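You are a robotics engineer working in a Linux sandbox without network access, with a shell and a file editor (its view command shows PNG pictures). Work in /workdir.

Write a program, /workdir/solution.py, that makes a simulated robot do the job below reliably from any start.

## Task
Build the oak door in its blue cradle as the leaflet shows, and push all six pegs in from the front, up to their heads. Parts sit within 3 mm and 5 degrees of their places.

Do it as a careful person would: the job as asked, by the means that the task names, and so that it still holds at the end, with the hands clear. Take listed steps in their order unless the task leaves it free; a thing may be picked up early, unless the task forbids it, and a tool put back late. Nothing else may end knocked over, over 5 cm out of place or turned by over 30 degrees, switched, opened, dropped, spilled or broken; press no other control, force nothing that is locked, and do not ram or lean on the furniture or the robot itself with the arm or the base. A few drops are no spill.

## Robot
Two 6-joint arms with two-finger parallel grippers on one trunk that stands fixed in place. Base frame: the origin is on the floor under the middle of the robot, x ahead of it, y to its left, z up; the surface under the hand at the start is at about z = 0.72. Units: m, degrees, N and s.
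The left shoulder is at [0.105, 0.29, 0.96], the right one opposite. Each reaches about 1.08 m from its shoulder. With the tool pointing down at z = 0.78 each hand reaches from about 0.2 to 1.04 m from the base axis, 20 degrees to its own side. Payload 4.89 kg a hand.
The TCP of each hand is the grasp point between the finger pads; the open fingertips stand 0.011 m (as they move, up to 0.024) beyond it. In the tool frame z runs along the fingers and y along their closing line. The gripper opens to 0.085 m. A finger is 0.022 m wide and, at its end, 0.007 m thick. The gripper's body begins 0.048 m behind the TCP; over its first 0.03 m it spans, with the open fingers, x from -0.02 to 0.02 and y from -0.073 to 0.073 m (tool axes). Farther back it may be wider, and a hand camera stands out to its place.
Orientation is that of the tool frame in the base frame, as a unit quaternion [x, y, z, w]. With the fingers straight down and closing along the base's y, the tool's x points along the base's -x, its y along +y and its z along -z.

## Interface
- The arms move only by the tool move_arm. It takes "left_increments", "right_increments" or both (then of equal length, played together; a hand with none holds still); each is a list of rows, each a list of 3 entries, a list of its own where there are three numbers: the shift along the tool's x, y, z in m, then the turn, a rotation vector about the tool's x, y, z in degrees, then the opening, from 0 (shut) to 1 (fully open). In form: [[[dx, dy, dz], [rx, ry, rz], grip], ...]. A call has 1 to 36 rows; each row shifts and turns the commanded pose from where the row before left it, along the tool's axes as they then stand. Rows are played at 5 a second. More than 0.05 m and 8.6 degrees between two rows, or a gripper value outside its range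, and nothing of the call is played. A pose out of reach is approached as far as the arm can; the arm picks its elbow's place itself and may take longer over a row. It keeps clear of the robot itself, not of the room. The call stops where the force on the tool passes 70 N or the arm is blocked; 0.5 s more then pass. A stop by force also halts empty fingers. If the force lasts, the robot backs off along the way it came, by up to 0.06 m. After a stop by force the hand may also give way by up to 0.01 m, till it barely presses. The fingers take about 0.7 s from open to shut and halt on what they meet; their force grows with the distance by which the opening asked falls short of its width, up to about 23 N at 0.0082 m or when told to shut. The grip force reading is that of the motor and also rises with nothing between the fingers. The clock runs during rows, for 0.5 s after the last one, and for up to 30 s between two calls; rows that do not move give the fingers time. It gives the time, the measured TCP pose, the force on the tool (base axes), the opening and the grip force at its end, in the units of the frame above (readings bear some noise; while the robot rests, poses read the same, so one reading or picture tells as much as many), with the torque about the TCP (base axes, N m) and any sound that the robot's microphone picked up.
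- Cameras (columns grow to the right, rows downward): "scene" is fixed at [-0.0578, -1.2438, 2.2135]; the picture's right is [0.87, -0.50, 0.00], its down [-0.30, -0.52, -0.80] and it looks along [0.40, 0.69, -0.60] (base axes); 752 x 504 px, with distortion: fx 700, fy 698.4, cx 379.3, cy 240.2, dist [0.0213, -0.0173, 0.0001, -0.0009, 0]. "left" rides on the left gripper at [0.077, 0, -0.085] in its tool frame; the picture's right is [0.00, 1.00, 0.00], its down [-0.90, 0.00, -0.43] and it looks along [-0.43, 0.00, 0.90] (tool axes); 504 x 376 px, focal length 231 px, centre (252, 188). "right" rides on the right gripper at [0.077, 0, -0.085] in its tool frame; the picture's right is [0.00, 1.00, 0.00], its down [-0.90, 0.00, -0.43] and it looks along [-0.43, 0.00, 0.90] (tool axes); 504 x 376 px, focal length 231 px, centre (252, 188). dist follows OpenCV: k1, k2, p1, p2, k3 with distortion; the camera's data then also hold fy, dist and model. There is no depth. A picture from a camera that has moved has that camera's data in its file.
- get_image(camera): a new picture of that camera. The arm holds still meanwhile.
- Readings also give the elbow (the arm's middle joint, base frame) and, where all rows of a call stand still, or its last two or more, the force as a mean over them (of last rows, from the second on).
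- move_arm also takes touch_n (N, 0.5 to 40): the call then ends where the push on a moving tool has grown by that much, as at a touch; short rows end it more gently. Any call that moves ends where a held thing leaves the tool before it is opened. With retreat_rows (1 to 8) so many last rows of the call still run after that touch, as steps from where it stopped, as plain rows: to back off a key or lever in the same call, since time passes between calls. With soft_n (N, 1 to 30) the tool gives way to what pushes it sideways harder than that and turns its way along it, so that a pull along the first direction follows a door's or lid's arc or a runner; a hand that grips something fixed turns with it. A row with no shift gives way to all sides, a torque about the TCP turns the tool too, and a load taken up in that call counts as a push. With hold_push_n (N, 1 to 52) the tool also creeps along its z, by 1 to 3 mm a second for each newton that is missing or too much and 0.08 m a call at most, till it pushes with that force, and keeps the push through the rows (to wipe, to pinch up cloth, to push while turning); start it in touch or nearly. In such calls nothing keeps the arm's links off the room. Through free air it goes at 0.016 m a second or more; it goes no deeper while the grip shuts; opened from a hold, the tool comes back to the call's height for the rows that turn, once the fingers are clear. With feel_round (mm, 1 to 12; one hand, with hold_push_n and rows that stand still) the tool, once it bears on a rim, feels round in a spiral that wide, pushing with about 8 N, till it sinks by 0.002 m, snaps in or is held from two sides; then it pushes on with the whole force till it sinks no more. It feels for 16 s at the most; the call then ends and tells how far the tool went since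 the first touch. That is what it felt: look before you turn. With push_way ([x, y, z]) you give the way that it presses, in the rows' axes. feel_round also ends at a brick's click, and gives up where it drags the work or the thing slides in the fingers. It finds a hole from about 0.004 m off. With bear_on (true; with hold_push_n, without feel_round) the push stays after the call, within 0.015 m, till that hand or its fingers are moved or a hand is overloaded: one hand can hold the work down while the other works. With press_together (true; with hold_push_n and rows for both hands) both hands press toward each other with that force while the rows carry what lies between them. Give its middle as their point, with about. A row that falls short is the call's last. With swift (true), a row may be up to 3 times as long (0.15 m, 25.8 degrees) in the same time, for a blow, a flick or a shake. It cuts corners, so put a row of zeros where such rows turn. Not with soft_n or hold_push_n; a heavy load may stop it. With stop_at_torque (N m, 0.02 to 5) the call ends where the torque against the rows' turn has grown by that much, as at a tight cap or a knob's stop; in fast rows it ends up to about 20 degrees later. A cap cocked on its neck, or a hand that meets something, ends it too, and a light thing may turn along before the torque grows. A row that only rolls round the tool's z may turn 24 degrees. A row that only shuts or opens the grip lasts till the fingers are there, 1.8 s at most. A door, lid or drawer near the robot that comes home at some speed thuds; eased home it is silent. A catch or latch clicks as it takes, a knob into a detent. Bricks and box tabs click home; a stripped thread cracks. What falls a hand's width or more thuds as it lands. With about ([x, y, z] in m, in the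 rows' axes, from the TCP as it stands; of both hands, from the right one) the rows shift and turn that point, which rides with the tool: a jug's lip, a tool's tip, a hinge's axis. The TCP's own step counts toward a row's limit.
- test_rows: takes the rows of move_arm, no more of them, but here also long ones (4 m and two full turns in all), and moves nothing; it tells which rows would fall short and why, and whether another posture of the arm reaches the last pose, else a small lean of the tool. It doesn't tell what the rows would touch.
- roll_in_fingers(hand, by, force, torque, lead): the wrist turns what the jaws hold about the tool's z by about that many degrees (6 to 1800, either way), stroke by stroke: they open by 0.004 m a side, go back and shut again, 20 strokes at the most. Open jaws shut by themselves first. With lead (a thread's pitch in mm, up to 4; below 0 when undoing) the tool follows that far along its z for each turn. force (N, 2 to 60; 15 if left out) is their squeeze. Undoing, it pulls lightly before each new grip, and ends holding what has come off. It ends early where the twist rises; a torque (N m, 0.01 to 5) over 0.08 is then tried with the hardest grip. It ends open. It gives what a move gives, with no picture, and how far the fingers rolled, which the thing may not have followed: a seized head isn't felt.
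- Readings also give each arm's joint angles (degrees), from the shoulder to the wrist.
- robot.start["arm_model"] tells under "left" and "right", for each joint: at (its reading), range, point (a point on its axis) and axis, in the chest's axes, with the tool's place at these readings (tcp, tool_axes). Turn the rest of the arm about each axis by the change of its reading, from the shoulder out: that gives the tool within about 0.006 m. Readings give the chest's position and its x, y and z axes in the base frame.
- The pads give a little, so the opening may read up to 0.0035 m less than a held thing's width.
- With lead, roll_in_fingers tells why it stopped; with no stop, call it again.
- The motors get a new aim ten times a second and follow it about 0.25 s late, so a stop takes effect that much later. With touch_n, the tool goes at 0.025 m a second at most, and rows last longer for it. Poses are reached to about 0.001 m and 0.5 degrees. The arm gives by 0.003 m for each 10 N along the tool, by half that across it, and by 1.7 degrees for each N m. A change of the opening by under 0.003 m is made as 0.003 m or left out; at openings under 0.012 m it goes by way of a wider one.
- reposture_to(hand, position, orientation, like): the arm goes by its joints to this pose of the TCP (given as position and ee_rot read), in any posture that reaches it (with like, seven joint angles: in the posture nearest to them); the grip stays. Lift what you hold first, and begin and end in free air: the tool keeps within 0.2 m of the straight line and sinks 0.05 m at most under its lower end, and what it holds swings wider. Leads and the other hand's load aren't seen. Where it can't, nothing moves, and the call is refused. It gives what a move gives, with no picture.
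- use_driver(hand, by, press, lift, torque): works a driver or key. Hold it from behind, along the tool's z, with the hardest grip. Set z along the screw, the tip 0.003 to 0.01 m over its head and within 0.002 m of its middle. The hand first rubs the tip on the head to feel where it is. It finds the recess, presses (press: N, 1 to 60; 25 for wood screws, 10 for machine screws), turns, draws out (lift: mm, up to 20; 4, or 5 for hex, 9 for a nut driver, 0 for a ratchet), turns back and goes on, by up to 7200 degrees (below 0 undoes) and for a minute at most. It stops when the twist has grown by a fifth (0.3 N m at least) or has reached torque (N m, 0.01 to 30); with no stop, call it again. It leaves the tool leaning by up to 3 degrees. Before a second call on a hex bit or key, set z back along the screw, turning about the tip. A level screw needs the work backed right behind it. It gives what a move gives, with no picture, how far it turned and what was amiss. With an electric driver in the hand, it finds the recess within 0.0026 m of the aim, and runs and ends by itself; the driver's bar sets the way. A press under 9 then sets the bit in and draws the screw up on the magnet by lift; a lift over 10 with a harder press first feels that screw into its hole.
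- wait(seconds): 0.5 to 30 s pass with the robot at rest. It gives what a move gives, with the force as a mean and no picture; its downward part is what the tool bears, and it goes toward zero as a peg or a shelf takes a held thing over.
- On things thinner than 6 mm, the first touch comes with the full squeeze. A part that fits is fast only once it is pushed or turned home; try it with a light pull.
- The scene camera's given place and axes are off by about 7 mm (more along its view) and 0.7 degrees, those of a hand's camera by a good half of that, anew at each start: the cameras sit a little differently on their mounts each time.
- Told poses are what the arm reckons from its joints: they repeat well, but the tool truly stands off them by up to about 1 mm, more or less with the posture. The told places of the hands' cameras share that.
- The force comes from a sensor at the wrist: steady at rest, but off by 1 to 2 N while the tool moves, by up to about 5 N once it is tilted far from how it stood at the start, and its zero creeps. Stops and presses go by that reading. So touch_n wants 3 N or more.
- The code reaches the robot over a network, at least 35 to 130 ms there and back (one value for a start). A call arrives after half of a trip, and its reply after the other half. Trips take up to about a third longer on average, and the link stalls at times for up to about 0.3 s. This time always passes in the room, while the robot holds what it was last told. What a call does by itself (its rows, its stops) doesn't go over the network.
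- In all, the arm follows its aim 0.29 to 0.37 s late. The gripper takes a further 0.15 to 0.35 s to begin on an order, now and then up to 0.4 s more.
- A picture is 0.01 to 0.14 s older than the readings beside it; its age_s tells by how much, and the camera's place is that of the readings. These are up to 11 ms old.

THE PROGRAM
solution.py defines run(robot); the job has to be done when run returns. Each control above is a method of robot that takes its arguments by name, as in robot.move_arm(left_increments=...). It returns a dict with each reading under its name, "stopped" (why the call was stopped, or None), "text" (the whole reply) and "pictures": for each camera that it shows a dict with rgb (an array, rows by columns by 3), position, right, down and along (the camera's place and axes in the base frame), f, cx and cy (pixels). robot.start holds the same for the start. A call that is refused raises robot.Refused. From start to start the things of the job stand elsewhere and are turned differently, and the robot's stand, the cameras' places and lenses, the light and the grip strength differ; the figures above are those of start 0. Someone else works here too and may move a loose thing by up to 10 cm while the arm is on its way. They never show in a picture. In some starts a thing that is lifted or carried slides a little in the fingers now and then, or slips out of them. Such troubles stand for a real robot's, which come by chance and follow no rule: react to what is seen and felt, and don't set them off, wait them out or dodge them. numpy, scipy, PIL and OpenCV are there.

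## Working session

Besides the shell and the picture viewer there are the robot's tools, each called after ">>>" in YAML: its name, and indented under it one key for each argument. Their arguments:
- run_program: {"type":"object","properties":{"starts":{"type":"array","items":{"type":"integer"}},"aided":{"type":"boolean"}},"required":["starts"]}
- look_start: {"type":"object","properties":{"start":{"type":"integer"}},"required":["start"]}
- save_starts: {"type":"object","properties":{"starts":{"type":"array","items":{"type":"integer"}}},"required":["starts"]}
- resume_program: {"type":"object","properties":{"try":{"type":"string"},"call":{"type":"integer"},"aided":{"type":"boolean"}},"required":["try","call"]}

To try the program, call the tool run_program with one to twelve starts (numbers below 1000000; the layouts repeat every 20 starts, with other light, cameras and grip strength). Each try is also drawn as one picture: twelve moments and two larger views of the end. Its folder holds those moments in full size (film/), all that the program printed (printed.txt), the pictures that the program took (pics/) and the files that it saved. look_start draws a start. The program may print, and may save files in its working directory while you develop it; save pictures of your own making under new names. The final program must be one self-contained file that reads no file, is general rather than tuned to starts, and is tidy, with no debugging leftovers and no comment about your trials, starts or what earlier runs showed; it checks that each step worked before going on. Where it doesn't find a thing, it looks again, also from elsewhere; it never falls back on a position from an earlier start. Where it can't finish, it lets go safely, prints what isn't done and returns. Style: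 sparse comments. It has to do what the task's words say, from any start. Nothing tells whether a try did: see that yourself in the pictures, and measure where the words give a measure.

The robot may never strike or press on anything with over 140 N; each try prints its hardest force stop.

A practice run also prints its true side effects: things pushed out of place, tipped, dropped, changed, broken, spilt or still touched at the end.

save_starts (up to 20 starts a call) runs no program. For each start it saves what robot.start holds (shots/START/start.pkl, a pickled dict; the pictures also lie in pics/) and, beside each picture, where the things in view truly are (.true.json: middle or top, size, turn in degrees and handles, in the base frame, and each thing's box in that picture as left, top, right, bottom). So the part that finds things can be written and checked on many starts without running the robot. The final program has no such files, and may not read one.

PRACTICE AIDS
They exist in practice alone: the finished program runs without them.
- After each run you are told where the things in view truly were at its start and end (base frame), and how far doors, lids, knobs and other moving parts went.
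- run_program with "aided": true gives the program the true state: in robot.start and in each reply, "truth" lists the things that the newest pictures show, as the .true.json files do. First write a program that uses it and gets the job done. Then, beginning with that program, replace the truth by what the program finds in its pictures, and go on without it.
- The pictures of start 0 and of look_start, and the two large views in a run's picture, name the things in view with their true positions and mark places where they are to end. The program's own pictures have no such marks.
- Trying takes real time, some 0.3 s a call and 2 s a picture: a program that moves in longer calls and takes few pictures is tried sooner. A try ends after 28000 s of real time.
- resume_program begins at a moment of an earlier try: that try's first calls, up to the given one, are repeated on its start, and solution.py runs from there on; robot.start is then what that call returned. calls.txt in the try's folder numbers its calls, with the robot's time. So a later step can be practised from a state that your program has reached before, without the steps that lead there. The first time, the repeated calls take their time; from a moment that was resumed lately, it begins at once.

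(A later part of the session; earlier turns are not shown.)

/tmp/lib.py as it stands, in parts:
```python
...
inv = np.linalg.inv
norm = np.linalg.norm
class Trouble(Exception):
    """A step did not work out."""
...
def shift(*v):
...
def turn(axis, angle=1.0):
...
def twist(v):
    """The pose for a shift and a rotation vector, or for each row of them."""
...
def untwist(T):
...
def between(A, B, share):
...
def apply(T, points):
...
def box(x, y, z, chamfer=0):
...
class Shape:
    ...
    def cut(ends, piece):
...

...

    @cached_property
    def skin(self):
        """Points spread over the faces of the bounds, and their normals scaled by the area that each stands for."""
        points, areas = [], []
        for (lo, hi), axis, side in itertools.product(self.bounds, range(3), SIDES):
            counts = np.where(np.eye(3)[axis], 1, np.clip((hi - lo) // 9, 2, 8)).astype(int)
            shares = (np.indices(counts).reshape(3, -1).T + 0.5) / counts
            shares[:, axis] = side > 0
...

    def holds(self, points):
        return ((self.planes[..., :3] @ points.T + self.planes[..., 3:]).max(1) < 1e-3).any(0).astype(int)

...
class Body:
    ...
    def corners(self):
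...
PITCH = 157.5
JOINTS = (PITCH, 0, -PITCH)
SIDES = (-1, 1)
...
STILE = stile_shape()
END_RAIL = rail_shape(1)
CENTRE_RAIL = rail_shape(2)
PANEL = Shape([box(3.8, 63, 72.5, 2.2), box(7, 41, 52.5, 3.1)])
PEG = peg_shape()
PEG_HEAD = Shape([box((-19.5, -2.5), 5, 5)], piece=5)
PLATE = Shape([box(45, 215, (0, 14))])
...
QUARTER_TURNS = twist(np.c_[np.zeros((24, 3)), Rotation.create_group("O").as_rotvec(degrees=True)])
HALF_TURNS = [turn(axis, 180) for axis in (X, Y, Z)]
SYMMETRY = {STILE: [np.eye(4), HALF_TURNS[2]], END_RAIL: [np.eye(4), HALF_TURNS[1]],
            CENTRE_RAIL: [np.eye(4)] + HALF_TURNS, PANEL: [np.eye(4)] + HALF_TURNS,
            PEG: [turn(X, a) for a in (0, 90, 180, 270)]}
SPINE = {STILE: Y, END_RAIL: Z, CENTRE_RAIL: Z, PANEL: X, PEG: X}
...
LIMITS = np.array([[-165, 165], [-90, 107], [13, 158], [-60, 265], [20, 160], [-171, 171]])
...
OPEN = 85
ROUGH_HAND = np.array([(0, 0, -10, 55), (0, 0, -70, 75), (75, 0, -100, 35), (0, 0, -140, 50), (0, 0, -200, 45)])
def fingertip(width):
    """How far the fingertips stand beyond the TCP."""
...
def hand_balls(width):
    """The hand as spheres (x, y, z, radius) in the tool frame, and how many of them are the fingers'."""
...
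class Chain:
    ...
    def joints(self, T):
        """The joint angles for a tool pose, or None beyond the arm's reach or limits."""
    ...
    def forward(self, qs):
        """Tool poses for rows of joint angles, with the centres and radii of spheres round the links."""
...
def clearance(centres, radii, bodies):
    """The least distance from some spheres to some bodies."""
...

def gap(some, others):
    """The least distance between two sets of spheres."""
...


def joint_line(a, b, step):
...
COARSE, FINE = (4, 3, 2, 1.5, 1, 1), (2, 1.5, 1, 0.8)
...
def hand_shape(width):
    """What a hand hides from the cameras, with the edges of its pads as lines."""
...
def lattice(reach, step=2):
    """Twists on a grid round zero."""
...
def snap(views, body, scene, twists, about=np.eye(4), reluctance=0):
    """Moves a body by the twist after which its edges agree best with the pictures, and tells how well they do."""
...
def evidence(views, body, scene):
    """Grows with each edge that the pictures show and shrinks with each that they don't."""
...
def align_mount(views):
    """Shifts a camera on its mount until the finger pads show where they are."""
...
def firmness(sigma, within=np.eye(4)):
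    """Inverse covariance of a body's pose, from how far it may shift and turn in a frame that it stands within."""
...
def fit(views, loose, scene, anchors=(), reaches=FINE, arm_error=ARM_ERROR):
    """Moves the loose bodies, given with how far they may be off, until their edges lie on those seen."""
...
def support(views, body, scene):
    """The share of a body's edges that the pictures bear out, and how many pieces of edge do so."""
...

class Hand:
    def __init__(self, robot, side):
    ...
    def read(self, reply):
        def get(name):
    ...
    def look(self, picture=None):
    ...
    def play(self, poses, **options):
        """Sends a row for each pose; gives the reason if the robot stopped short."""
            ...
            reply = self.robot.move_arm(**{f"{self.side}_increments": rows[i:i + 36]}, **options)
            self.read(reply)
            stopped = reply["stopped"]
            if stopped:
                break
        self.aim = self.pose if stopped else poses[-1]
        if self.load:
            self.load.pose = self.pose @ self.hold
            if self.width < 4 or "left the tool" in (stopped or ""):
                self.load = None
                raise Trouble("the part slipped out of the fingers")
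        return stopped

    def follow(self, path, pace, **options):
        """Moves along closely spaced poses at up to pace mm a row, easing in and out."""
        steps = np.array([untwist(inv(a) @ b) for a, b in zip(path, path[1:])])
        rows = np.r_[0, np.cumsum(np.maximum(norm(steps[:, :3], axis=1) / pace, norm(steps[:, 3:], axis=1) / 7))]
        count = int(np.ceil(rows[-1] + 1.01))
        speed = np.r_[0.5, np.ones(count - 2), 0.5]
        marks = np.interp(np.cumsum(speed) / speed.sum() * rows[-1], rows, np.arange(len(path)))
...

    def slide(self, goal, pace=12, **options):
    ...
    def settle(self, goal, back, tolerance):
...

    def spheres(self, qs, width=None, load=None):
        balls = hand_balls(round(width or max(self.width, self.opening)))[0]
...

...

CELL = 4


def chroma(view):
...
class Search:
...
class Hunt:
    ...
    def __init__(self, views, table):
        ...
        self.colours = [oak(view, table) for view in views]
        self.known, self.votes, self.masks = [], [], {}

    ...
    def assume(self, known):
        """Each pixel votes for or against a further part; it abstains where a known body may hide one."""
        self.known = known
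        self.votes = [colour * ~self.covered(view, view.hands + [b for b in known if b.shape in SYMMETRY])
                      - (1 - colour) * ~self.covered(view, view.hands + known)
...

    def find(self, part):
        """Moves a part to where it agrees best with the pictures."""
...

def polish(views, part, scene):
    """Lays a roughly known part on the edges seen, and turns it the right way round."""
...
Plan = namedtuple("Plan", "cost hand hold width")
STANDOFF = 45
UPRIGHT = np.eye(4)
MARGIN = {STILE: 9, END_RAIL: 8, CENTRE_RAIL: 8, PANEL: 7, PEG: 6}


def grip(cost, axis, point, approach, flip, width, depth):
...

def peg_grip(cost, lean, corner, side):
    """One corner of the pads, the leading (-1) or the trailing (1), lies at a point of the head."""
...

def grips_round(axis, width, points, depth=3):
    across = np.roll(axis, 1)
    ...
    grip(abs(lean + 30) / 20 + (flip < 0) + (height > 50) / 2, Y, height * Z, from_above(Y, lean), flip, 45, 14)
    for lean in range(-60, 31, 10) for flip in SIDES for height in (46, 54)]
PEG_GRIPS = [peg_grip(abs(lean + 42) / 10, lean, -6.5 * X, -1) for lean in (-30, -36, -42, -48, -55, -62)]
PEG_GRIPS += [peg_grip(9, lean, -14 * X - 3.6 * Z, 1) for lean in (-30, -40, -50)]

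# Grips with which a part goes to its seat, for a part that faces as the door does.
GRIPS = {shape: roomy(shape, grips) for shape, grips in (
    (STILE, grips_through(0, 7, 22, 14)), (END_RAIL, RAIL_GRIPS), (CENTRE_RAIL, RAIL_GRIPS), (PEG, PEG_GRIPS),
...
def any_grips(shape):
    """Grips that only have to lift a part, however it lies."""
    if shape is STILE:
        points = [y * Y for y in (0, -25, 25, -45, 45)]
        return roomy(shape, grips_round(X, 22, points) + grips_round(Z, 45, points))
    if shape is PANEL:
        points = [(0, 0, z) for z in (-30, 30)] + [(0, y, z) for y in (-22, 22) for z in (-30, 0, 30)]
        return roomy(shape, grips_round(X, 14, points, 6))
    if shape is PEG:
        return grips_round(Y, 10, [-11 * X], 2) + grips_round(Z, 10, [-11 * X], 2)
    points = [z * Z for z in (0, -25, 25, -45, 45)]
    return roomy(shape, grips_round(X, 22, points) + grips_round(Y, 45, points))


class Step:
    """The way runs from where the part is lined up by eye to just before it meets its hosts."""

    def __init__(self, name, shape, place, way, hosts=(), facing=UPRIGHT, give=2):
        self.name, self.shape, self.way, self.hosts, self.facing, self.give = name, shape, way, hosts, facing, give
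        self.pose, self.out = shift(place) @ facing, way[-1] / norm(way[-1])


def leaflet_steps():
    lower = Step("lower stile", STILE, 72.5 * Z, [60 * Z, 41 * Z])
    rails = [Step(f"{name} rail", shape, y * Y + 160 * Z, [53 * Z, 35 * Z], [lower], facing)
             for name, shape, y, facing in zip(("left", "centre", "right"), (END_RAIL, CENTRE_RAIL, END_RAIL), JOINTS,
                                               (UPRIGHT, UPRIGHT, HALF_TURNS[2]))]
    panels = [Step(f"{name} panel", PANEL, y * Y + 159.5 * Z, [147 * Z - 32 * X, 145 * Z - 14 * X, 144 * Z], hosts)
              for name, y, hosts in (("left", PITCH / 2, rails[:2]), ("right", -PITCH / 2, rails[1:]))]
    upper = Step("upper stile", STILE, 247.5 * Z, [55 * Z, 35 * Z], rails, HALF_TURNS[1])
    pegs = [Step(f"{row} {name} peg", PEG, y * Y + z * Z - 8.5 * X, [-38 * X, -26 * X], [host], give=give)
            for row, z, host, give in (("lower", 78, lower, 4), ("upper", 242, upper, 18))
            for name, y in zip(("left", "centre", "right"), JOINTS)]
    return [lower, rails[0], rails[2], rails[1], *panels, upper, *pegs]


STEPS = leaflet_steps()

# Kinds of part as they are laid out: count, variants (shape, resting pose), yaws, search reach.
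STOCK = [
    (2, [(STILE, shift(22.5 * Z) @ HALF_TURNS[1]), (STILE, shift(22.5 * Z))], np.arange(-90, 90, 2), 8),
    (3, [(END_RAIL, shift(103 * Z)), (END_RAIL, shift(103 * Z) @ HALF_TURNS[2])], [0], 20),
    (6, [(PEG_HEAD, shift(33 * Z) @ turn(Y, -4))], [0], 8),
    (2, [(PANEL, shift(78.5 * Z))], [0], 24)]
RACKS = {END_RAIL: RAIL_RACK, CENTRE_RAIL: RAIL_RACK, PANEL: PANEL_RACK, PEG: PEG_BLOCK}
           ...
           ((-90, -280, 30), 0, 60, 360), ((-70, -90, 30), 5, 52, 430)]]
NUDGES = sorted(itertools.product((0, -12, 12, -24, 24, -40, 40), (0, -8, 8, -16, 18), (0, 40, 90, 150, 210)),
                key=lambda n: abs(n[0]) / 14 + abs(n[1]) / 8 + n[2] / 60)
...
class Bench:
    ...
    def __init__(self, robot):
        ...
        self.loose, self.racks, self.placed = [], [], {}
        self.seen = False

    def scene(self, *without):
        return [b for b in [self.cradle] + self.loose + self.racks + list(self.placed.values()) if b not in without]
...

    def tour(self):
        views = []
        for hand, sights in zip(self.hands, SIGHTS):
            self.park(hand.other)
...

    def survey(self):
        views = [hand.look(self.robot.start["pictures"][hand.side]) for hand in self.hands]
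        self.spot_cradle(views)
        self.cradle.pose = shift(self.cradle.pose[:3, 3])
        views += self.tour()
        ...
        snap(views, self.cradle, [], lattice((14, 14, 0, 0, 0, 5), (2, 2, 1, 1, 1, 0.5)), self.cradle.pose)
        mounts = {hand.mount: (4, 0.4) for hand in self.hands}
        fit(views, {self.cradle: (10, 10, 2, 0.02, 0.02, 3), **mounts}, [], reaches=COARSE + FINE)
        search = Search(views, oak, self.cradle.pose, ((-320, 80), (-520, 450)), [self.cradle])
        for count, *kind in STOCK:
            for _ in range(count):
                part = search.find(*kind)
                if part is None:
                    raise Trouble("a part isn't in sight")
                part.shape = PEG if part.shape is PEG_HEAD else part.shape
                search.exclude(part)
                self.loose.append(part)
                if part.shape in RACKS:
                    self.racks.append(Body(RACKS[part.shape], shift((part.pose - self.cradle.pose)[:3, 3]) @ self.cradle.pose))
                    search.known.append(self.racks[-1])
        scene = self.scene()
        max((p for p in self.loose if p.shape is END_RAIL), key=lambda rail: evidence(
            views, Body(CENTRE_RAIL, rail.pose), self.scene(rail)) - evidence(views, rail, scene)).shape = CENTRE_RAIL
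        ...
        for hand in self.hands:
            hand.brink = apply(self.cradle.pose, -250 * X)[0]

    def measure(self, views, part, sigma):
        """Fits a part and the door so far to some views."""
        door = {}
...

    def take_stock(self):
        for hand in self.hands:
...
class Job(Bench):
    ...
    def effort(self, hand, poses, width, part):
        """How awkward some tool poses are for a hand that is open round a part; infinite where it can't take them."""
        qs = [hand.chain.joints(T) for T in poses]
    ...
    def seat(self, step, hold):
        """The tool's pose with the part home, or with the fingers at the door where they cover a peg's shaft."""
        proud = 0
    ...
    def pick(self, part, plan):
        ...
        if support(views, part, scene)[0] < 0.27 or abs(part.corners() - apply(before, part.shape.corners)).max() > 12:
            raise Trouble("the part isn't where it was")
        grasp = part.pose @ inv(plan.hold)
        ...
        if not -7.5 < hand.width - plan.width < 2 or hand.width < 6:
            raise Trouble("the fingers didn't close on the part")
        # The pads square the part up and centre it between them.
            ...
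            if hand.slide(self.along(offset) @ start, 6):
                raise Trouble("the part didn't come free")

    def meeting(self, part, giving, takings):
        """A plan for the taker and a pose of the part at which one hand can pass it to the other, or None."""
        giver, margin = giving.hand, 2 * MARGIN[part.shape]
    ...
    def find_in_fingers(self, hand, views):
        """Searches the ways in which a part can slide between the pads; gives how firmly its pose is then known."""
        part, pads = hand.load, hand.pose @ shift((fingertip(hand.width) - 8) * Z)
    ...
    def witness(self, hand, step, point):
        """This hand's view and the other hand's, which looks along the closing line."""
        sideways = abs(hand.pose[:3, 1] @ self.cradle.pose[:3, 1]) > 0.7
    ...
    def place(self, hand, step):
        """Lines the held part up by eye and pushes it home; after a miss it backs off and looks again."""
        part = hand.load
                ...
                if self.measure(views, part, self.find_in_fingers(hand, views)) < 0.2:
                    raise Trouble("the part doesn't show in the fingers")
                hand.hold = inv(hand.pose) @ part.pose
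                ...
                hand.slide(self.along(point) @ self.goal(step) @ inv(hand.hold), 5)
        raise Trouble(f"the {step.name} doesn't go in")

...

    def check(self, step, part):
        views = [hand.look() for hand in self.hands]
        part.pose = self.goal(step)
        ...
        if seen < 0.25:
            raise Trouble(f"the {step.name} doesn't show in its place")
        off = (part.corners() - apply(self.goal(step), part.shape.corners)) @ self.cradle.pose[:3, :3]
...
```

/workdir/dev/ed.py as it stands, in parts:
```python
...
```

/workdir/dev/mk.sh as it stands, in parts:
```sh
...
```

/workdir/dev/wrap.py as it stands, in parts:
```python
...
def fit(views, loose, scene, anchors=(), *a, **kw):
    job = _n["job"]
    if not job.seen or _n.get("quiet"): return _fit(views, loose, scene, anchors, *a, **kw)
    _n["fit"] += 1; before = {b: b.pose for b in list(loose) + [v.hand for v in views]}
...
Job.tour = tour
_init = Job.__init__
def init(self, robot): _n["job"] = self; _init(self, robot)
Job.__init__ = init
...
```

```bash
cd /workdir && export OMP_NUM_THREADS=1 OPENBLAS_NUM_THREADS=1 && cat > /tmp/e.py <<'EOF'
exec(open('/workdir/dev/ed.py').read())
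# ---- shapes / arm
sub(A,'''    def holds(self, points):''','''    @cached_property
    def dots(self):
        """Points all through the bounds, close enough together to tell whether something touches them."""
        axes = [[np.linspace(a, b, int((b - a) // 10) + 2) for a, b in zip(lo, hi)] for lo, hi in self.bounds]
        return np.vstack([list(itertools.product(*each)) for each in axes])

    def holds(self, points):''')
sub(B,'''def gap(some, others):''','''def spacing(shape, poses, bodies):
    """The least distance from a shape at any of these poses to some bodies."""
    return clearance(apply(np.array(poses), shape.dots).reshape(-1, 3), 0, bodies)


def gap(some, others):''')
# ---- hand
cut(D,'''            self.read(reply)
            stopped''','''    def follow(''','''            self.read(reply)
            self.other.read(reply)
            stopped = reply["stopped"]
            if stopped:
                break
        self.aim = self.pose if stopped else poses[-1]
        for hand in (self, self.other):
            hand.mind_load(stopped or "")
        return stopped

    def mind_load(self, report):
        if self.load:
            self.load.pose = self.pose @ self.hold
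            if self.width < 4 or f"{self.side} hand" in report and "left the tool" in report:
                self.load.pose, self.load = NOWHERE, None
                raise Trouble("the part slipped out of the fingers")

''')
sub(D,'''    def spheres(self, qs''','''    def back_off(self):
        self.slide(self.aim @ shift(-STANDOFF * Z), 10)

    def spheres(self, qs''')
sub(D,'''class Hand:''','''STANDOFF = 45
NOWHERE = shift(-2000 * Z)


class Hand:''')
sub(F,"STANDOFF = 45\n","")
# ---- steps
cut(F,"PEG_GRIPS = [","\n# Grips with which",'''PEG_GRIPS = [peg_grip(abs(lean + 26) / 5, lean, -6.5 * X) for lean in (-22, -26, -31, -36)]
PEG_GRIPS += [peg_grip(5, lean, (-4.5, 0, height)) for lean, height in ((-22, 4.4), (-26, 5.8))]
''')
cut(F,"def peg_grip(","def grips_round",'''def peg_grip(cost, lean, corner):
    """The leading corner of the pads lies at a point of the head, and the camera sees the tip beyond it."""
    return Grip(cost, shift(-11 * X) @ grip(cost, Y, corner, from_above(Y, lean), 1, 10, 0).hold, 10)


''')
sub(F,"for lean in range(-60, 31, 10)","for lean in range(-70, 31, 10)")
cut(F,"    if shape is STILE:\n        points","class Step",'''    if shape is STILE:
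        points = [y * Y for y in (0, -25, 25, -45, 45, -70, 70)]
        return roomy(shape, grips_round(X, 22, points) + grips_round(Z, 45, points))
    if shape is PANEL:
        points = [(0, 0, z) for z in (-30, 30)] + [(0, y, z) for y in (-22, 22) for z in (-30, 0, 30)]
        rim = [(0, y, z) for y in (-52, 0, 52) for z in (-62, 0, 62) if y or z]
        return roomy(shape, grips_round(X, 14, points, 6) + grips_round(X, 7.6, rim, 6))
    if shape is PEG:
        return grips_round(Y, 10, [-11 * X], 2) + grips_round(Z, 10, [-11 * X], 2)
    points, tenons = [z * Z for z in (0, -25, 25, -50, 50)], [z * Z for z in (-80, 80)]
    return roomy(shape, grips_round(X, 22, points) + grips_round(Y, 45, points)
                 + grips_round(X, 8, tenons) + grips_round(Y, 28, tenons))


''')
cut(F,"class Step","# Kinds of part",'''class Step:
    """The way runs from where the part is lined up by eye to just before it meets its hosts.

    Sway is how far the hosts give before they bear.
    """

    def __init__(self, name, shape, place, way, hosts=(), facing=UPRIGHT, sway=0):
        self.name, self.shape, self.way, self.hosts, self.facing, self.sway = name, shape, way, hosts, facing, sway
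        self.pose, self.out = shift(place) @ facing, way[-1] / norm(way[-1])


def leaflet():
    """The leaflet's stages; the steps within one may be taken in any order."""
    lower = Step("lower stile", STILE, 72.5 * Z, [60 * Z, 41 * Z])
    rails = [Step(f"{name} rail", shape, y * Y + 160 * Z, [53 * Z, 35 * Z], [lower], facing)
             for name, shape, y, facing in zip(("left", "centre", "right"), (END_RAIL, CENTRE_RAIL, END_RAIL), JOINTS,
                                               (UPRIGHT, UPRIGHT, HALF_TURNS[2]))]
    panels = [Step(f"{name} panel", PANEL, y * Y + 159.5 * Z, [147 * Z - 32 * X, 145 * Z - 14 * X, 144 * Z], hosts)
              for name, y, hosts in (("left", PITCH / 2, rails[:2]), ("right", -PITCH / 2, rails[1:]))]
    upper = Step("upper stile", STILE, 247.5 * Z, [55 * Z, 35 * Z], rails, HALF_TURNS[1])
    pegs = [[Step(f"{row} {name} peg", PEG, y * Y + z * Z - 8.5 * X, [-38 * X, -26 * X], [host], sway=sway)
             for name, y in zip(("left", "centre", "right"), JOINTS)]
            for row, z, host, sway in (("lower", 78, lower, 0), ("upper", 242, upper, 10))]
    return [[lower], [rails[0], rails[2], rails[1]], panels, [upper], *pegs]


STAGES = leaflet()
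STEPS = sum(STAGES, [])

''')
sub(F,"NUDGES = ",'''WIDER = [[((40, 200, 30), -50, 72, 430), ((-120, 400, 30), -10, 70, 420)],
         [((30, -120, 30), 35, 75, 450), ((-90, -440, 30), -5, 70, 420)]]
NUDGES = ''')
# ---- bench
cut(G,"    def tour(self):","    def survey",'''    def tour(self, sights, veer=0):
        views = []
        for hand, its in zip(self.hands, sights):
            self.park(hand.other)
            views += [self.glance(hand, apply(self.cradle.pose, point), heading + veer, *way) for point, heading, *way in its]
        return [view for view in views if view]

    def spot_cradle(self, views):
        search = Search(views, blue, shift(720 * Z), ((400, 1200), 850))
        found = search.candidates(PLATE, UPRIGHT, np.arange(-90, 90, 3), 1)
        if found:
            self.cradle.pose = found[0][1]
        return bool(found)

''')
cut(G,"        self.spot_cradle(views)\n        self.cradle.pose = shift","        search = Search(views, oak",'''        mounts = {hand.mount: (4, 0.4) for hand in self.hands}
        self.spot_cradle(views)
        for veer in (0, 20, -20):
            self.cradle.pose = shift(self.cradle.pose[:3, 3])
            views += self.tour(SIGHTS, veer)
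            for hand in self.hands:
                align_mount([view for view in views if view.mount is hand.mount])
            self.spot_cradle(views)
            snap(views, self.cradle, [], lattice((14, 14, 0, 0, 0, 5), (2, 2, 1, 1, 1, 0.5)), self.cradle.pose)
            fit(views, {self.cradle: (10, 10, 2, 0.02, 0.02, 3), **mounts}, [], reaches=COARSE + FINE)
            if support(views, self.cradle, [])[0] > 0.2:
                break
        else:
            raise Trouble("the cradle isn't in sight")
''')
cut(G,"                part = search.find(*kind)","        scene = self.scene()\n        max(",'''                part = search.find(*kind) or Body(kind[0][0][0], NOWHERE)
                part.shape = PEG if part.shape is PEG_HEAD else part.shape
                search.exclude(part)
                self.loose.append(part)
                if part.shape in RACKS:
                    place = shift((part.pose - self.cradle.pose)[:3, 3]) @ self.cradle.pose
                    self.racks.append(Body(RACKS[part.shape], place))
                    search.known.append(self.racks[-1])
''')
sub(G,'''            hand.brink = apply(self.cradle.pose, -250 * X)[0]
''','''            hand.brink = apply(self.cradle.pose, -250 * X)[0]
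        if any(part.pose[2, 3] < 0 for part in self.loose):
            self.take_stock()
''')
cut(G,"    def take_stock",None,'''    def withdraw(self, hand):
        if hand.room([hand.angles], self.obstacles()) < 15:
            hand.back_off()
        rise = self.cradle.pose[2, 3] + 300 - hand.pose[2, 3]
        hand.travel(rise > 20 and hand.route(shift(rise * Z) @ hand.pose, self.obstacles()) or [])

    def take_stock(self):
        """Looks the whole table over and finds again whatever has moved."""
        for hand in self.hands:
            self.withdraw(hand)
        for hand in self.hands:
            self.park(hand)
        self.seen, views, moved = False, [], []
        parts = sorted(self.loose + list(self.placed.values()), key=lambda part: -norm(part.shape.hi))
        for veer in (0, 25):
            views += self.tour([near + far for near, far in zip(SIGHTS, WIDER)], veer)
            hunt, missing = Hunt(views, self.cradle.pose), []
            for part in parts:
                if support(views, part, self.scene())[0] < IN_SIGHT:
                    (moved if hunt.find(part, self.scene(part)) else missing).append(part)
            if not missing:
                break
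        self.seen = True
        for part in moved:
            point = apply(inv(self.cradle.pose), part.pose[:3, 3])
            close = self.tour([[(point, side * heading, 50, 230) for heading in (70, -10)] for side in SIDES])
            polish(views + close, part, self.scene())
        for step, part in list(self.placed.items()):
            if part in missing or part in moved and abs(part.pose - self.cradle.pose @ step.pose)[:3, 3].max() > 4:
                self.loose.append(self.placed.pop(step))
            elif part in moved:
                part.pose = self.cradle.pose @ step.pose
        for part in missing:
            part.pose = NOWHERE
''')
cut(E,"    def find(self, part):","def polish",'''    def find(self, part, known):
        """Moves a part to where it agrees best with the pictures; tells whether they bear that out."""
        self.assume(known)
        guesses = twist(np.c_[self.seeds(200), Rotation.random(200, 0).as_rotvec(degrees=True)])
        guesses[:10] = part.pose
        rivals = [Body(part.shape, self.climb(part.shape, guesses)), Body(part.shape, part.pose)]
        for rival in rivals:
            polish(self.views, rival, known)
        part.pose = max(rivals, key=lambda rival: evidence(self.views, rival, known)).pose
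        return support(self.views, part, known)[0] > IN_SIGHT and self.agreement(part.shape, part.pose[None])[0] > -0.02


''')
sub(E,"CELL = 4\n","CELL = 4\nIN_SIGHT = 0.4\n")
sub(E,"self.known, self.votes, self.masks = [], [], {}","self.votes, self.masks = [], {}")
sub(E,"        self.known = known\n","")
EOF
python3 /tmp/e.py && cat > src/h_job.py <<'EOF'


# ---------------------------------------------------------------- choosing grips

AROUND = [apply(turn(Z, yaw), X) for yaw in range(0, 360, 45)]
WAYS_OUT = [[48 * Z]] + [[reach * way + 8 * Z, reach * way + 48 * Z] for reach in (15, 40) for way in AROUND]
ATTITUDES = [turn(Z, yaw) @ turn(Y, pitch) @ turn(X, roll)
             for yaw in range(0, 360, 30) for pitch in range(-90, 91, 30) for roll in range(0, 360, 30)]


def ranked(plans):
    return sorted((plan for plan in plans if plan.cost < np.inf), key=lambda plan: plan.cost)


class Planner(Bench):
    def way_out(self, part):
        """The offsets by which a part comes free of what holds it, or None where it is hemmed in."""
        for step in STEPS:
            off = apply(inv(self.cradle.pose), part.pose[:3, 3]) - step.pose[:3, 3]
            inside = norm(np.cross(off, step.out)) < 6 and -4 < off @ step.out < norm(step.way[-1])
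            if inside and step.shape is part.shape:
                return [offset - step.out * (off @ step.out) for offset in step.way[::-1]]
        if any(norm((rack.pose - part.pose)[:3, 3]) < 6 for rack in self.racks):
            return [-38 * X - 2.5 * Z if part.shape is PEG else 48 * Z]
        for way in WAYS_OUT:
            offsets = np.linspace(0 * X, way[0], 5)[1:].tolist() + np.linspace(way[0], way[-1], 4).tolist()
            if spacing(part.shape, [self.along(offset) @ part.pose for offset in offsets], self.scene(part)) > -2.5:
                return way
        return None

    def effort(self, hand, poses, width, part):
        """How awkward some tool poses are for a hand that is open round a part; infinite where it can't take them."""
        qs = [hand.chain.joints(T) for T in poses]
        if any(q is None for q in qs):
            return np.inf
        spheres = hand.spheres(qs, min(OPEN, width + 2 * MARGIN[part.shape]))
        room = min(clearance(*spheres, self.obstacles(part)), gap(spheres, hand.other.parked) - 25)
        if room < 0.5:
            return np.inf
        slack = np.minimum(qs - LIMITS[:, 0], LIMITS[:, 1] - qs).min(0)
        across = max(0, -poses[0][1, 3] * hand.chain.mirror[1])
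        return max(0, 10 - room) / 4 + np.clip(25 - slack, 0, None).sum() / 8 + across / 300

    def pickings(self, part, plans):
        """Those of some plans by which a part can be taken from where it lies, easiest first."""
        way, found = self.way_out(part), []
        for plan in plans if way else []:
            pose = part.pose @ inv(plan.hold)
            if pose[2, 2] < 0.05:
                poses = [pose, pose @ shift(-STANDOFF * Z)] + [self.along(offset) @ pose for offset in way]
                effort = self.effort(plan.hand, poses, plan.width, part) + self.doubt()
                found.append(plan._replace(cost=plan.cost + effort))
        return ranked(found)

    def any_plans(self, shape, hands):
        return [Plan(option.cost, hand, option.hold, option.width) for hand in hands for option in any_grips(shape)]

    def seat(self, step, hold):
        """The tool's pose with the part home, or with the fingers at the door where they cover a peg's shaft."""
        proud = 0
        if step.shape is PEG:
            proud = max(0, apply(inv(hold), box(11, 0, fingertip(10)))[:, 0].max() + 4)
        return self.along(proud * step.out) @ self.goal(step) @ inv(hold) if proud < 10 else None

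    def seat_effort(self, hand, part, step, hold, width):
        seat = self.seat(step, hold)
        if seat is None or seat[2, 2] > -0.25:
            return np.inf
        way = [self.along(offset) @ self.goal(step) @ inv(hold) for offset in step.way]
        return self.effort(hand, [seat, seat @ shift(-STANDOFF * Z)] + way, width, part)

    def open_steps(self, part, steps):
        """The steps that take this part and that no other part is in the way of."""
        others = [other for other in self.loose if other is not part]
        return [step for step in steps if step.shape is part.shape and spacing(
            step.shape, [self.along(share * step.way[-1]) @ self.goal(step) for share in (0, 0.5, 1)], others) > 1]

    def seatings(self, hands, part, steps):
        """The grips with which a part can be brought to a seat, easiest first."""
        plans = []
        for (rank, step), hand, option in itertools.product(enumerate(steps), hands, GRIPS[part.shape]):
            hold = option.hold @ step.facing
            cost = 10 * rank + option.cost + self.seat_effort(hand, part, step, hold, option.width)
            plans += [Plan(cost, hand, hold @ same, option.width) for same in SYMMETRY[part.shape]]
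        return ranked(plans)

    def meeting(self, part, giving, takings):
        """A plan for the taker and a pose of the part at which one hand can pass it to the other, or None."""
        margin = 2 * MARGIN[part.shape]
        middle = apply(self.cradle.pose, (-170, np.clip(-self.cradle.pose[1, 3], -330, 200), 0))

        def spheres(plan):
            balls = hand_balls(round(plan.width + margin))[0]
            centres = [apply(inv(plan.hold), balls[:, :3] - back * Z) for back in (0, 20, STANDOFF)]
            return np.vstack(centres), np.tile(balls[:, 3], 3)

        apart = (t for t in takings if t.hand is not giving.hand and gap(spheres(giving), spheres(t)) > 12)
        for taking in itertools.islice(apart, 6):
            both, options = (giving, taking), []
            for height, attitude in itertools.product((200, 300), ATTITUDES):
                pose = shift(middle + height * Z) @ attitude
                tools = [pose @ inv(plan.hold) for plan in both]
                if max(tool[2, 2] for tool in tools) > 0.1:
                    continue
                qs = [[plan.hand.chain.joints(tool @ shift(-back * Z)) for back in (0, STANDOFF)]
                      for plan, tool in zip(both, tools)]
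                if all(q is not None for q in qs[0] + qs[1]):
                    slack = np.minimum(qs - LIMITS[:, 0], LIMITS[:, 1] - qs).min()
                    options.append((min(slack, 35) - height / 20 - self.doubt(), pose, qs))
            for _, pose, qs in sorted(options, key=lambda option: -option[0])[:30]:
                arms = [plan.hand.spheres(q, plan.width + margin) for plan, q in zip(both, qs)]
                links = [plan.hand.chain.balls(q, ROUGH_HAND[3:]) for plan, q in zip(both, qs)]
                rooms = [clearance(*arm, self.obstacles(part)) for arm in arms]
                rooms += [spacing(part.shape, [pose], self.obstacles(part)), gap(arms[0], links[1]), gap(arms[1], links[0])]
                if min(rooms) > 30:
                    return taking, pose
        return None

    def resting_place(self, hand, steps):
        """An open place on the table for the held part, if possible one from which it can go straight to its seat."""
        part, options = hand.load, []
        for rest, yaw in itertools.product(QUARTER_TURNS, range(0, 90, 30)):
            attitude = turn(Z, yaw) @ rest
            if abs(apply(rest, SPINE[part.shape])[2]) < 0.5 and (attitude @ inv(hand.hold))[2, 2] < -0.4:
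                lo, hi = np.sort(apply(attitude, part.shape.corners), axis=0)[[0, -1]]
                for x, y in itertools.product(np.arange(-290 - lo[0], -60, 45), np.arange(-480 - lo[1], 480 - hi[1], 60)):
                    pose = self.cradle.pose @ shift(x, y, -lo[2]) @ attitude
                    room = spacing(part.shape, [pose], self.scene(part))
                    options.append((min(room, 80) - abs(pose[1, 3]) / 12 + 5 * self.doubt(), room, pose))
        tools = (pose @ inv(hand.hold) for _, room, pose in sorted(options, key=lambda option: -option[0]) if room > 15)
        easy = (T for T in tools if self.effort(hand, [T, T @ shift(-STANDOFF * Z), shift(50 * Z) @ T], hand.width, part) < 6)
        tools, held = list(itertools.islice(easy, 12)), part.pose
        finals = self.seatings(self.hands, part, steps)
        for tool in tools:
            part.pose = tool @ hand.hold
            if self.pickings(part, finals):
                tools = [tool]
                break
        part.pose = held
        if not tools:
            raise Trouble("there is no room to put the part down")
        return tools[0]


# ---------------------------------------------------------------- handling parts

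class Handler(Planner):
    def pick(self, part, plan):
        hand, giver = plan.hand, self.holder()
        if not giver:
            self.park(hand.other)
        hand.opening = opening = plan.width + 2 * MARGIN[part.shape]
        self.move(hand, part.pose @ inv(plan.hold) @ shift(-STANDOFF * Z))
        before, scene, views = part.pose, self.scene(), [hand.look()]
        if giver:
            views.append(giver.look())
            self.find_in_fingers(giver, views)
        elif part.shape is STILE:
            hand.claim = [hand.chain.joints(part.pose @ inv(plan.hold))]
            views += filter(None, [self.glance(hand.other, part.pose[:3, 3], 0, 38, 330)])
            hand.claim = []
            snap(views, part, scene, lattice((0, 110), 1), part.pose, 0.01)
        snap(views, part, scene, lattice((6, 6), 1), reluctance=0.05)
        fit(views, {part: (1.5, 0.5)}, scene, reaches=COARSE[1:], arm_error=(0.2, 0.04))
        if giver:
            giver.hold = inv(giver.pose) @ part.pose
        if support(views, part, scene)[0] < 0.27 or abs(part.corners() - apply(before, part.shape.corners)).max() > 12:
            raise Trouble("the part isn't where it was")
        grasp, way = part.pose @ inv(plan.hold), self.way_out(part) or WAYS_OUT[0]
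        hand.slide(grasp @ shift(-0.75 * STANDOFF * Z), 6)
        hand.aim = between(hand.aim, hand.pose, 0.6)
        hand.slide(grasp, 5, touch_n=8)
        if norm((hand.pose - grasp)[:3, 3]) < 4:
            hand.set_opening(0)
        if not -7.5 < hand.width - plan.width < 2 or hand.width < 6:
            hand.set_opening(opening)
            hand.back_off()
            raise Trouble("the fingers didn't close on the part")
        if giver:
            self.release(giver)
        # The pads square the part up and centre it between them.
        hand.load, hand.hold = part, twist(untwist(inv(hand.pose) @ grasp) * (1, 0, 1, 0, 1, 0)) @ plan.hold
        if giver:
            return self.park(giver)
        self.park(hand.other)
        start = hand.aim
        for offset in way:
            if hand.slide(self.along(offset) @ start, 6, touch_n=20):
                self.release(hand)
                raise Trouble("the part didn't come free")

    def release(self, hand):
        opening = hand.width + 2 * MARGIN[hand.load.shape]
        hand.load = None
        hand.set_opening(opening)
        hand.back_off()

    def find_in_fingers(self, hand, views):
        """Searches the ways in which a part can slide between the pads; gives how firmly its pose is then known."""
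        part, pads = hand.load, hand.pose @ shift((fingertip(hand.width) - 8) * Z)
        size = norm(part.shape.hi)
        reach, turning, step = (4, 25, 0.5) if part.shape is PEG else (20, 12, 2)
        slides = lattice((reach, 0, reach / 2 + 2, 0, turning), (step, 1, step, 1, np.degrees(step / size), 1))
        part.pose = hand.pose @ hand.hold
        snap(views, part, self.scene(), slides, pads, 0.1 if part.shape is PEG else 0.06)
        return firmness((step, 0.7, step, 0.12, np.degrees(1.3 * step / size), 0.12), inv(pads) @ part.pose)

    def hand_over(self, giver, steps):
        """Passes the held part to the other hand, for its seat or for a better grip of this one."""
        part, taker = giver.load, giver.other
        giving, finals = Plan(0, giver, giver.hold, giver.width), self.seatings(self.hands, part, steps)
        found = self.meeting(part, giving, finals)
        if not found:
            options = ranked(self.any_plans(part.shape, [taker]))[:400:3]
            meetings = (self.meeting(part, giving, [option]) for option in options)
            found = next((m for m in meetings if m and self.meeting(part, m[0], finals)), None)
        if found:
            self.park(taker)
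            self.move(giver, found[1] @ inv(giver.hold))
            self.pick(part, found[0])
        return bool(found)

    def set_down(self, hand, steps=()):
        tool = self.resting_place(hand, steps)
        self.park(hand.other)
        self.move(hand, shift(40 * Z) @ tool)
        hand.slide(shift(8 * Z) @ tool, 6, touch_n=5)
        hand.slide(shift(-15 * Z) @ hand.aim, 2, touch_n=4)
        self.release(hand)


# ---------------------------------------------------------------- the job

AIMS = [(0, 0), (0, 0), (0, 1.5), (0, -1.5), (1.5, 0), (-1.5, 0)]


class Job(Handler):
    def fetch(self, steps):
        """Picks up a part for one of these steps, if possible with a grip that takes it to its seat."""
        def turn_of(part):
            wanted = [step.shape for step in steps].index(part.shape)
            in_seat = any(norm((part.pose - self.goal(step))[:3, 3]) < 30 for step in steps)
            return not in_seat, wanted, part.pose[0, 3] - part.pose[1, 3] / 9

        parts = [p for p in self.loose if p.pose[2, 3] > 0 and any(p.shape is step.shape for step in steps)]
        finals = {}
        for part in sorted(parts, key=turn_of):
            finals[part] = self.seatings(self.hands, part, self.open_steps(part, steps))
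            for plan in self.pickings(part, finals[part]):
                return self.pick(part, plan)
        for part in sorted(finals, key=lambda part: not finals[part]):
            plans = self.pickings(part, self.any_plans(part.shape, self.hands))
            passable = (plan for plan in plans[:60] if part.shape is not PEG and self.meeting(part, plan, finals[part]))
            for plan in itertools.chain(passable, plans):
                return self.pick(part, plan)
        raise Trouble(f"no hand can take a part for the {steps[0].name}")

    def over(self, hand, step, offset):
        return self.along(offset) @ self.goal(step) @ inv(hand.hold)

    def witness(self, hand, step):
        """This hand's view and the other hand's, which looks along the closing line."""
        part, seat = hand.load, self.seat(step, hand.hold)
        point = part.pose[:3, 3] - (abs(step.out) @ part.shape.hi - 3) * step.out
        sideways = abs(hand.pose[:3, 1] @ self.cradle.pose[:3, 1]) > 0.7
        way = (76 * hand.chain.mirror[1], 22, 200) if sideways else (0, 20, 260)
        hand.claim = [q for q in map(hand.chain.joints, (seat, seat @ shift(-STANDOFF * Z))) if q is not None]
        other = self.glance(hand.other, point, *way, self.scene(part) + [Body(hand_shape(round(hand.width)), hand.pose)])
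        hand.claim = []
        return [hand.look()] + [other] * bool(other)

    def locate(self, hand, views):
        """Measures the held part against the door; tells how far it is from where it was thought to be."""
        part, before = hand.load, hand.load.corners()
        if self.measure(views, part, self.find_in_fingers(hand, views)) < 0.2:
            raise Trouble("the part doesn't show in the fingers")
        hand.hold = inv(hand.pose) @ part.pose
        return abs(part.corners() - before).max()

    def line_up(self, hand, step):
        if step.shape is PEG:
            return self.line_up_peg(hand, step)
        self.move(hand, self.over(hand, step, step.way[0]))
        for _ in range(3):
            if self.locate(hand, self.witness(hand, step)) < 5 or not self.can_seat(hand, step):
                break
            hand.slide(self.over(hand, step, step.way[0]), 5, touch_n=6)

    def line_up_peg(self, hand, step):
        """A peg shows poorly against the door, so it is measured against the cradle first."""
        peg = hand.load
        for _ in range(3):
            self.move(hand, self.over(hand, step, (-130, 0, 78 - step.pose[2, 3])))
            views = [hand.look()]
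            fit(views, {peg: self.find_in_fingers(hand, views)}, self.scene(), arm_error=(0.01, 0.002))
            hand.hold = inv(hand.pose) @ peg.pose
            if not self.can_seat(hand, step):
                return
            self.move(hand, self.over(hand, step, step.way[0]))
            view = hand.look()
            self.measure([view])
            peg.pose = view.hand.pose @ hand.hold
            if support([view], peg, self.scene())[0] > 0.3:
                hand.hold = inv(hand.pose) @ peg.pose
                return
        raise Trouble("the peg doesn't show in the fingers")

    def can_seat(self, hand, step):
        return self.seat_effort(hand, hand.load, step, hand.hold, hand.width) < np.inf

    def place(self, hand, step):
        """Lines the held part up by eye and pushes it home; after a miss it backs off and looks again."""
        part = hand.load
        for offset in AIMS:
            self.line_up(hand, step)
            if not self.can_seat(hand, step):
                return
            if self.insert(hand, step, offset @ np.array([Y, np.cross(step.out, Y)])) and self.looks_seated(hand, step):
                self.release(hand)
                return self.check(step, part, [hand.look() for hand in self.hands])
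            for point in step.way[::-1]:
                hand.slide(self.over(hand, step, point), 5, touch_n=20)
        raise Trouble(f"the {step.name} doesn't go in")

    def insert(self, hand, step, aside):
        *way, last = [self.over(hand, step, point + aside) for point in step.way]
        if any(hand.slide(pose, 4, touch_n=6) for pose in way):
            return False
        hand.settle(last, self.along(8 * step.out)[:3, 3], 0.6 if step.shape is PEG else 1)
        seat, out = self.seat(step, hand.hold), self.along(step.out)[:3, 3]

        def short():
            return out @ (hand.pose - seat)[:3, 3] + step.sway

        def push(force):
            return hand.slide(shift(-(short() + 3 + step.sway / 2) * out) @ hand.aim, 2.5, touch_n=force)

        home = 3.5 + 0.6 * step.sway
        push(6)
        if step.shape is PEG and short() > 17:
            return False
        # Each stop leaves the hand where the chamfers have steered it, so a new push goes on from there.
        for force in (10, 13, 13) if short() > home or step.shape is PEG else ():
            if not push(force) or short() < home:
                break
        if short() > home and step.shape is not PEG:
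            hand.play([hand.aim] * 3, hold_push_n=10, feel_round=3, push_way=(-out @ hand.aim[:3, :3]).tolist())
            hand.aim = hand.pose
            push(12)
        return short() < home

    def looks_seated(self, hand, step):
        """Whether the part has come along with the hand, so that it is safe to let go."""
        if step.shape is PEG:
            return support([hand.look()], hand.load, [])[0] > 0.25
        self.locate(hand, [hand.look(), hand.other.look()])
        return norm((hand.load.pose - self.goal(step))[:3, 3]) < 6

    def check(self, step, part, views):
        """Counts a step as done if its part shows in its seat."""
        part.pose = self.goal(step)
        snap(views, part, self.scene(), np.outer(range(-1, 16), np.r_[step.out, 0, 0, 0]), self.cradle.pose, 0.02)
        if self.measure(views, part, (2, 0.6)) < (0.35 if step.shape is PEG else 0.25):
            raise Trouble(f"the {step.name} doesn't show in its place")
        off = (part.corners() - apply(self.goal(step), part.shape.corners)) @ self.cradle.pose[:3, :3]
        if (off @ step.out).max() < (4.5 if step.shape is PANEL else 2) and abs(off).max() < 5:
            self.loose.remove(part)
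            self.placed[step] = part

    def advance(self, steps):
        """Does the next thing that one of these steps needs."""
        hand = self.holder()
        if hand is None:
            return self.fetch(steps)
        part = hand.load
        steps = self.open_steps(part, steps)
        for step in steps:
            effort, same = min(((self.seat_effort(hand, part, step, hand.hold @ same, hand.width), same)
                                for same in SYMMETRY[part.shape]), key=lambda option: option[0])
            if effort < np.inf:
                hand.hold, part.pose = hand.hold @ same, part.pose @ same
                return self.place(hand, step)
        if not (steps and part.shape is not PEG and self.hand_over(hand, steps)):
            self.set_down(hand, steps)

    def due(self):
        """The steps left in the first stage that isn't finished."""
        return next(filter(None, ([step for step in stage if step not in self.placed] for stage in STAGES)), [])

    def build(self):
        for _ in range(90):
            steps, done = self.due(), len(self.placed)
            if not steps:
                return
            try:
                self.advance(steps)
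            except Trouble:
                self.setbacks += 1
                if self.setbacks > 8:
                    raise
                if self.holder() and self.setbacks % 3 == 0:
                    self.set_down(self.holder(), steps)
                if not self.holder():
                    self.take_stock()
            if len(self.placed) > done:
                self.setbacks = 0


def run(robot):
    job = Job(robot)
    job.survey()
    job.build()
    for hand in job.hands:
        job.park(hand)
EOF
cat > /tmp/e.py <<'EOF'
exec(open('/workdir/dev/ed.py').read())
sub(G,'''        self.seen = False

    def scene''','''        self.seen, self.setbacks, self.random = False, 0, np.random.default_rng(0)

    def holder(self):
        return next((hand for hand in self.hands if hand.load), None)

    def doubt(self):
        """A random cost, so that a way that keeps failing isn't chosen every time."""
        return self.random.random() * 2 * max(0, self.setbacks - 1)

    def scene''')
cut(G,"    def measure(","    def withdraw",'''    def measure(self, views, part=None, sigma=None):
        """Fits the door so far, and a part, to some views."""
        loose = {part: sigma} if part else {}
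        for step, other in self.placed.items():
            if other.shape is not PEG:
                other.pose, loose[other] = self.cradle.pose @ step.pose, (0.6, 0.8, 0.4, 0.1, 0.4, 0.1)
        fit(views, loose, self.scene(), [self.cradle], COARSE[1:])
        return part and support(views, part, self.scene())[0]

''')
W='/workdir/dev/wrap.py'
sub(W,'''def check(self, step, part):
    _check(self, step, part);''','''def check(self, step, part, views):
    _check(self, step, part, views);''')
sub(W,'''def tour(self):
    dump_state(self, "state%03d.pkl" % _n["calls"]) if self.loose else None
    v = _tour(self);''','''def tour(self, *a):
    dump_state(self, "state%03d.pkl" % _n["calls"]) if self.loose else None
    v = _tour(self, *a);''')
sub(W,"if not job.seen or _n.get(\"quiet\")","if not job.seen or _n.get(\"quiet\") or len(views) > 3")
sub(W,"_init = Job.__init__",'''_hfind = Hunt.find
def hfind(self, part, known):
    ok = _hfind(self, part, known); log("  HUNT", NM[part.shape], ok, "tour", _n["tours"], rel(part.pose)[:3].round(0), "up", part.pose[2, :3], "sup %.2f agree %.2f" % (support(self.views, part, known)[0], self.agreement(part.shape, part.pose[None])[0])); return ok
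Hunt.find = hfind
def note(name):
    f = getattr(Job, name)
    def g(self, *a, **k):
        log("== " + name, "real %.0fs" % (time.time() - _n["t0"])); out = f(self, *a, **k)
        if out is not None: log("  ", name, "->", out)
        return out
    setattr(Job, name, g)
for name in ("hand_over", "set_down", "take_stock", "looks_seated", "scoop", "drag", "inspect"):
    if hasattr(Job, name): note(name)
DROPS = {} #DROPS
_travel = Hand.travel
def travel(self, route):
    job = _n["job"]; steps = job.due(); key = steps[0].name if steps else None
    if self.load and key in DROPS and key not in _n and len(route) > 1:
        _n[key] = 1
        if _n["rng"].random() < DROPS[key]:
            qs = np.vstack([joint_line(a, b, 1.5)[1:] for a, b in zip(route, route[1:])]); path = [self.aim] + list(self.chain.forward(qs)[0])
            path += list(self.chain.forward([route[-1]] * int(0.15 * len(path)))[0]); k = int(_n["rng"].integers(1, len(path)))
            self.follow(path[:k + 1], 25); log("  DROP", key, "from", rel(self.load.pose)[:3].round(0))
            part, self.load = self.load, None; self.opening = self.width + 8
            self.follow(path[k:k + 6] + path[min(k + 5, len(path) - 1):][:1], 12); self.play([self.aim] * 5); self.opening = 0; self.play([self.aim] * 4)
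            self.load = part; self.mind_load(""); self.load.pose = self.pose @ self.hold
            return self.travel(self.route(self.chain.forward([route[-1]])[0][0], job.obstacles()))
    return _travel(self, route)
Hand.travel = travel
_init = Job.__init__''')
sub(W,'''def init(self, robot): _n["job"] = self;''','''def init(self, robot): _n["job"] = self; _n["rng"] = np.random.default_rng(int(robot.start["pictures"]["left"]["rgb"].sum()));''')
EOF
python3 /tmp/e.py; cat > dev/dev.sh <<'EOF'
cd /workdir; sh dev/mk.sh; cat /tmp/lib.py dev/wrap.py | sed "s/^DROPS = {} #DROPS/DROPS = ${1:-dict()}/" > solution.py; python3 -c "exec(open('/tmp/lib.py').read())"
EOF
cat > dev/sum.sh <<'EOF'
#!/bin/bash
for d in "$@"; do echo "## $d $(tail -1 $d/log.txt)"; grep -v "^    [a-z_~^]" $d/log.txt | awk '/^== pick/{p=$3" "$4; if($5=="giver") print "  handover "p} /slid/{s=$0; gsub(/[\[\]]/," ",s); split(s,a," "); if (a[2]^2+a[3]^2>16||a[4]^2>36) print "  ["p"]" $0} /MISS|BAD|TROUBLE|lost at|Error|Refused|thud|HUNT|DROP|== (set_down|scoop|drag)|seated -> False|stopped in row.*(block|passed)/{print "  ["p"] " $0} /CHECK.* ok/{n++} END{print "  placed",n}' | grep -v "slipped out" | sed 's/  */ /g; s/stopped in row.*measured one//' | cut -c1-130; done
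EOF
sh dev/dev.sh; cat dev/t7.py | head -40
```

```text
exec(open('/workdir/dev/ld.py').read())
class R: pass
def world(k):
    robot=R(); robot.start=pickle.load(open(f'/workdir/shots/{k}/start.pkl','rb'))
    job=Job(robot); C=job.cradle.pose=trueC(k); job.seen=True
    for t in json.load(open(f'/workdir/shots/{k}/pics/000_left.true.json'))['things']:
        if 'stile' in t['name']: job.loose.append(Body(STILE,shift(np.array(t['centre'])*1000+.5*Z)@turn(Z,t['yaw']+90)@turn(Y,t['tilt'])))
    for sh,p in [(END_RAIL,(-180,290,103)),(END_RAIL,(-80,290,103)),(CENTRE_RAIL,(20,290,103)),(PANEL,(-50,-320,78.5)),(PANEL,(30,-320,78.5))]+[(PEG,(-149.3,-425+38*i,33)) for i in range(6)]:
        job.loose.append(Body(sh,C@shift(p)@turn(Y,-4*(sh is PEG)))); job.racks.append(Body(RACKS[sh],C@shift(p)))
    for h in job.hands: h.brink=C[0,3]-250
    return job
OUT=[]
def play(self,poses,**o):
    self.aim=self.pose=poses[-1]; q=self.chain.joints(self.pose); self.angles=self.angles if q is None else q
    if self.opening>0: self.width=self.opening
    else: self.width=self.want
    if self.load: self.load.pose=self.pose@self.hold
    if o.get('touch_n') and self.load and self.sj.step_out is not None: pass
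Hand.play=play; Hand.look=lambda self,*a: 'view'
snap=lambda *a,**k:1; fit=lambda *a,**k:None; support=lambda *a:(1,1)
Job.measure=lambda *a:1; Job.find_in_fingers=lambda *a:None
_pick=Job.pick
def pick(self,part,plan):
    plan.hand.want=plan.width; plan.hand.sj=self; self.step_out=None; OUT.append('%s%s%.1f'%('>'*bool(plan.hand.other.load),plan.hand.side[0],plan.cost)); return _pick(self,part,plan)
Job.pick=pick
def insert(self,hand,step,aside): hand.play([self.seat(step,hand.hold)]); return True
Job.insert=insert
_w=Job.witness
def witness(self,hand,step,point):
    v=_w(self,hand,step,point); e=(hand.other.pose@hand.other.mount.pose)[:3,3]-point
    OUT.append('(%.0f %.0f %.0f)'%(np.degrees(np.arctan2(-e[1],-e[0])),np.degrees(np.arcsin(e[2]/norm(e))),norm(e)) if len(v)>1 else '(NONE)'); return v
Job.witness=witness
if __name__=='__main__':
  for k in map(int,sys.argv[1:]):
    job=world(k); t=time.time(); OUT.clear()
    for h in job.hands: job.park(h)
    for step in STEPS:
        OUT.append('|')
        try:
            for _ in range(5):
```

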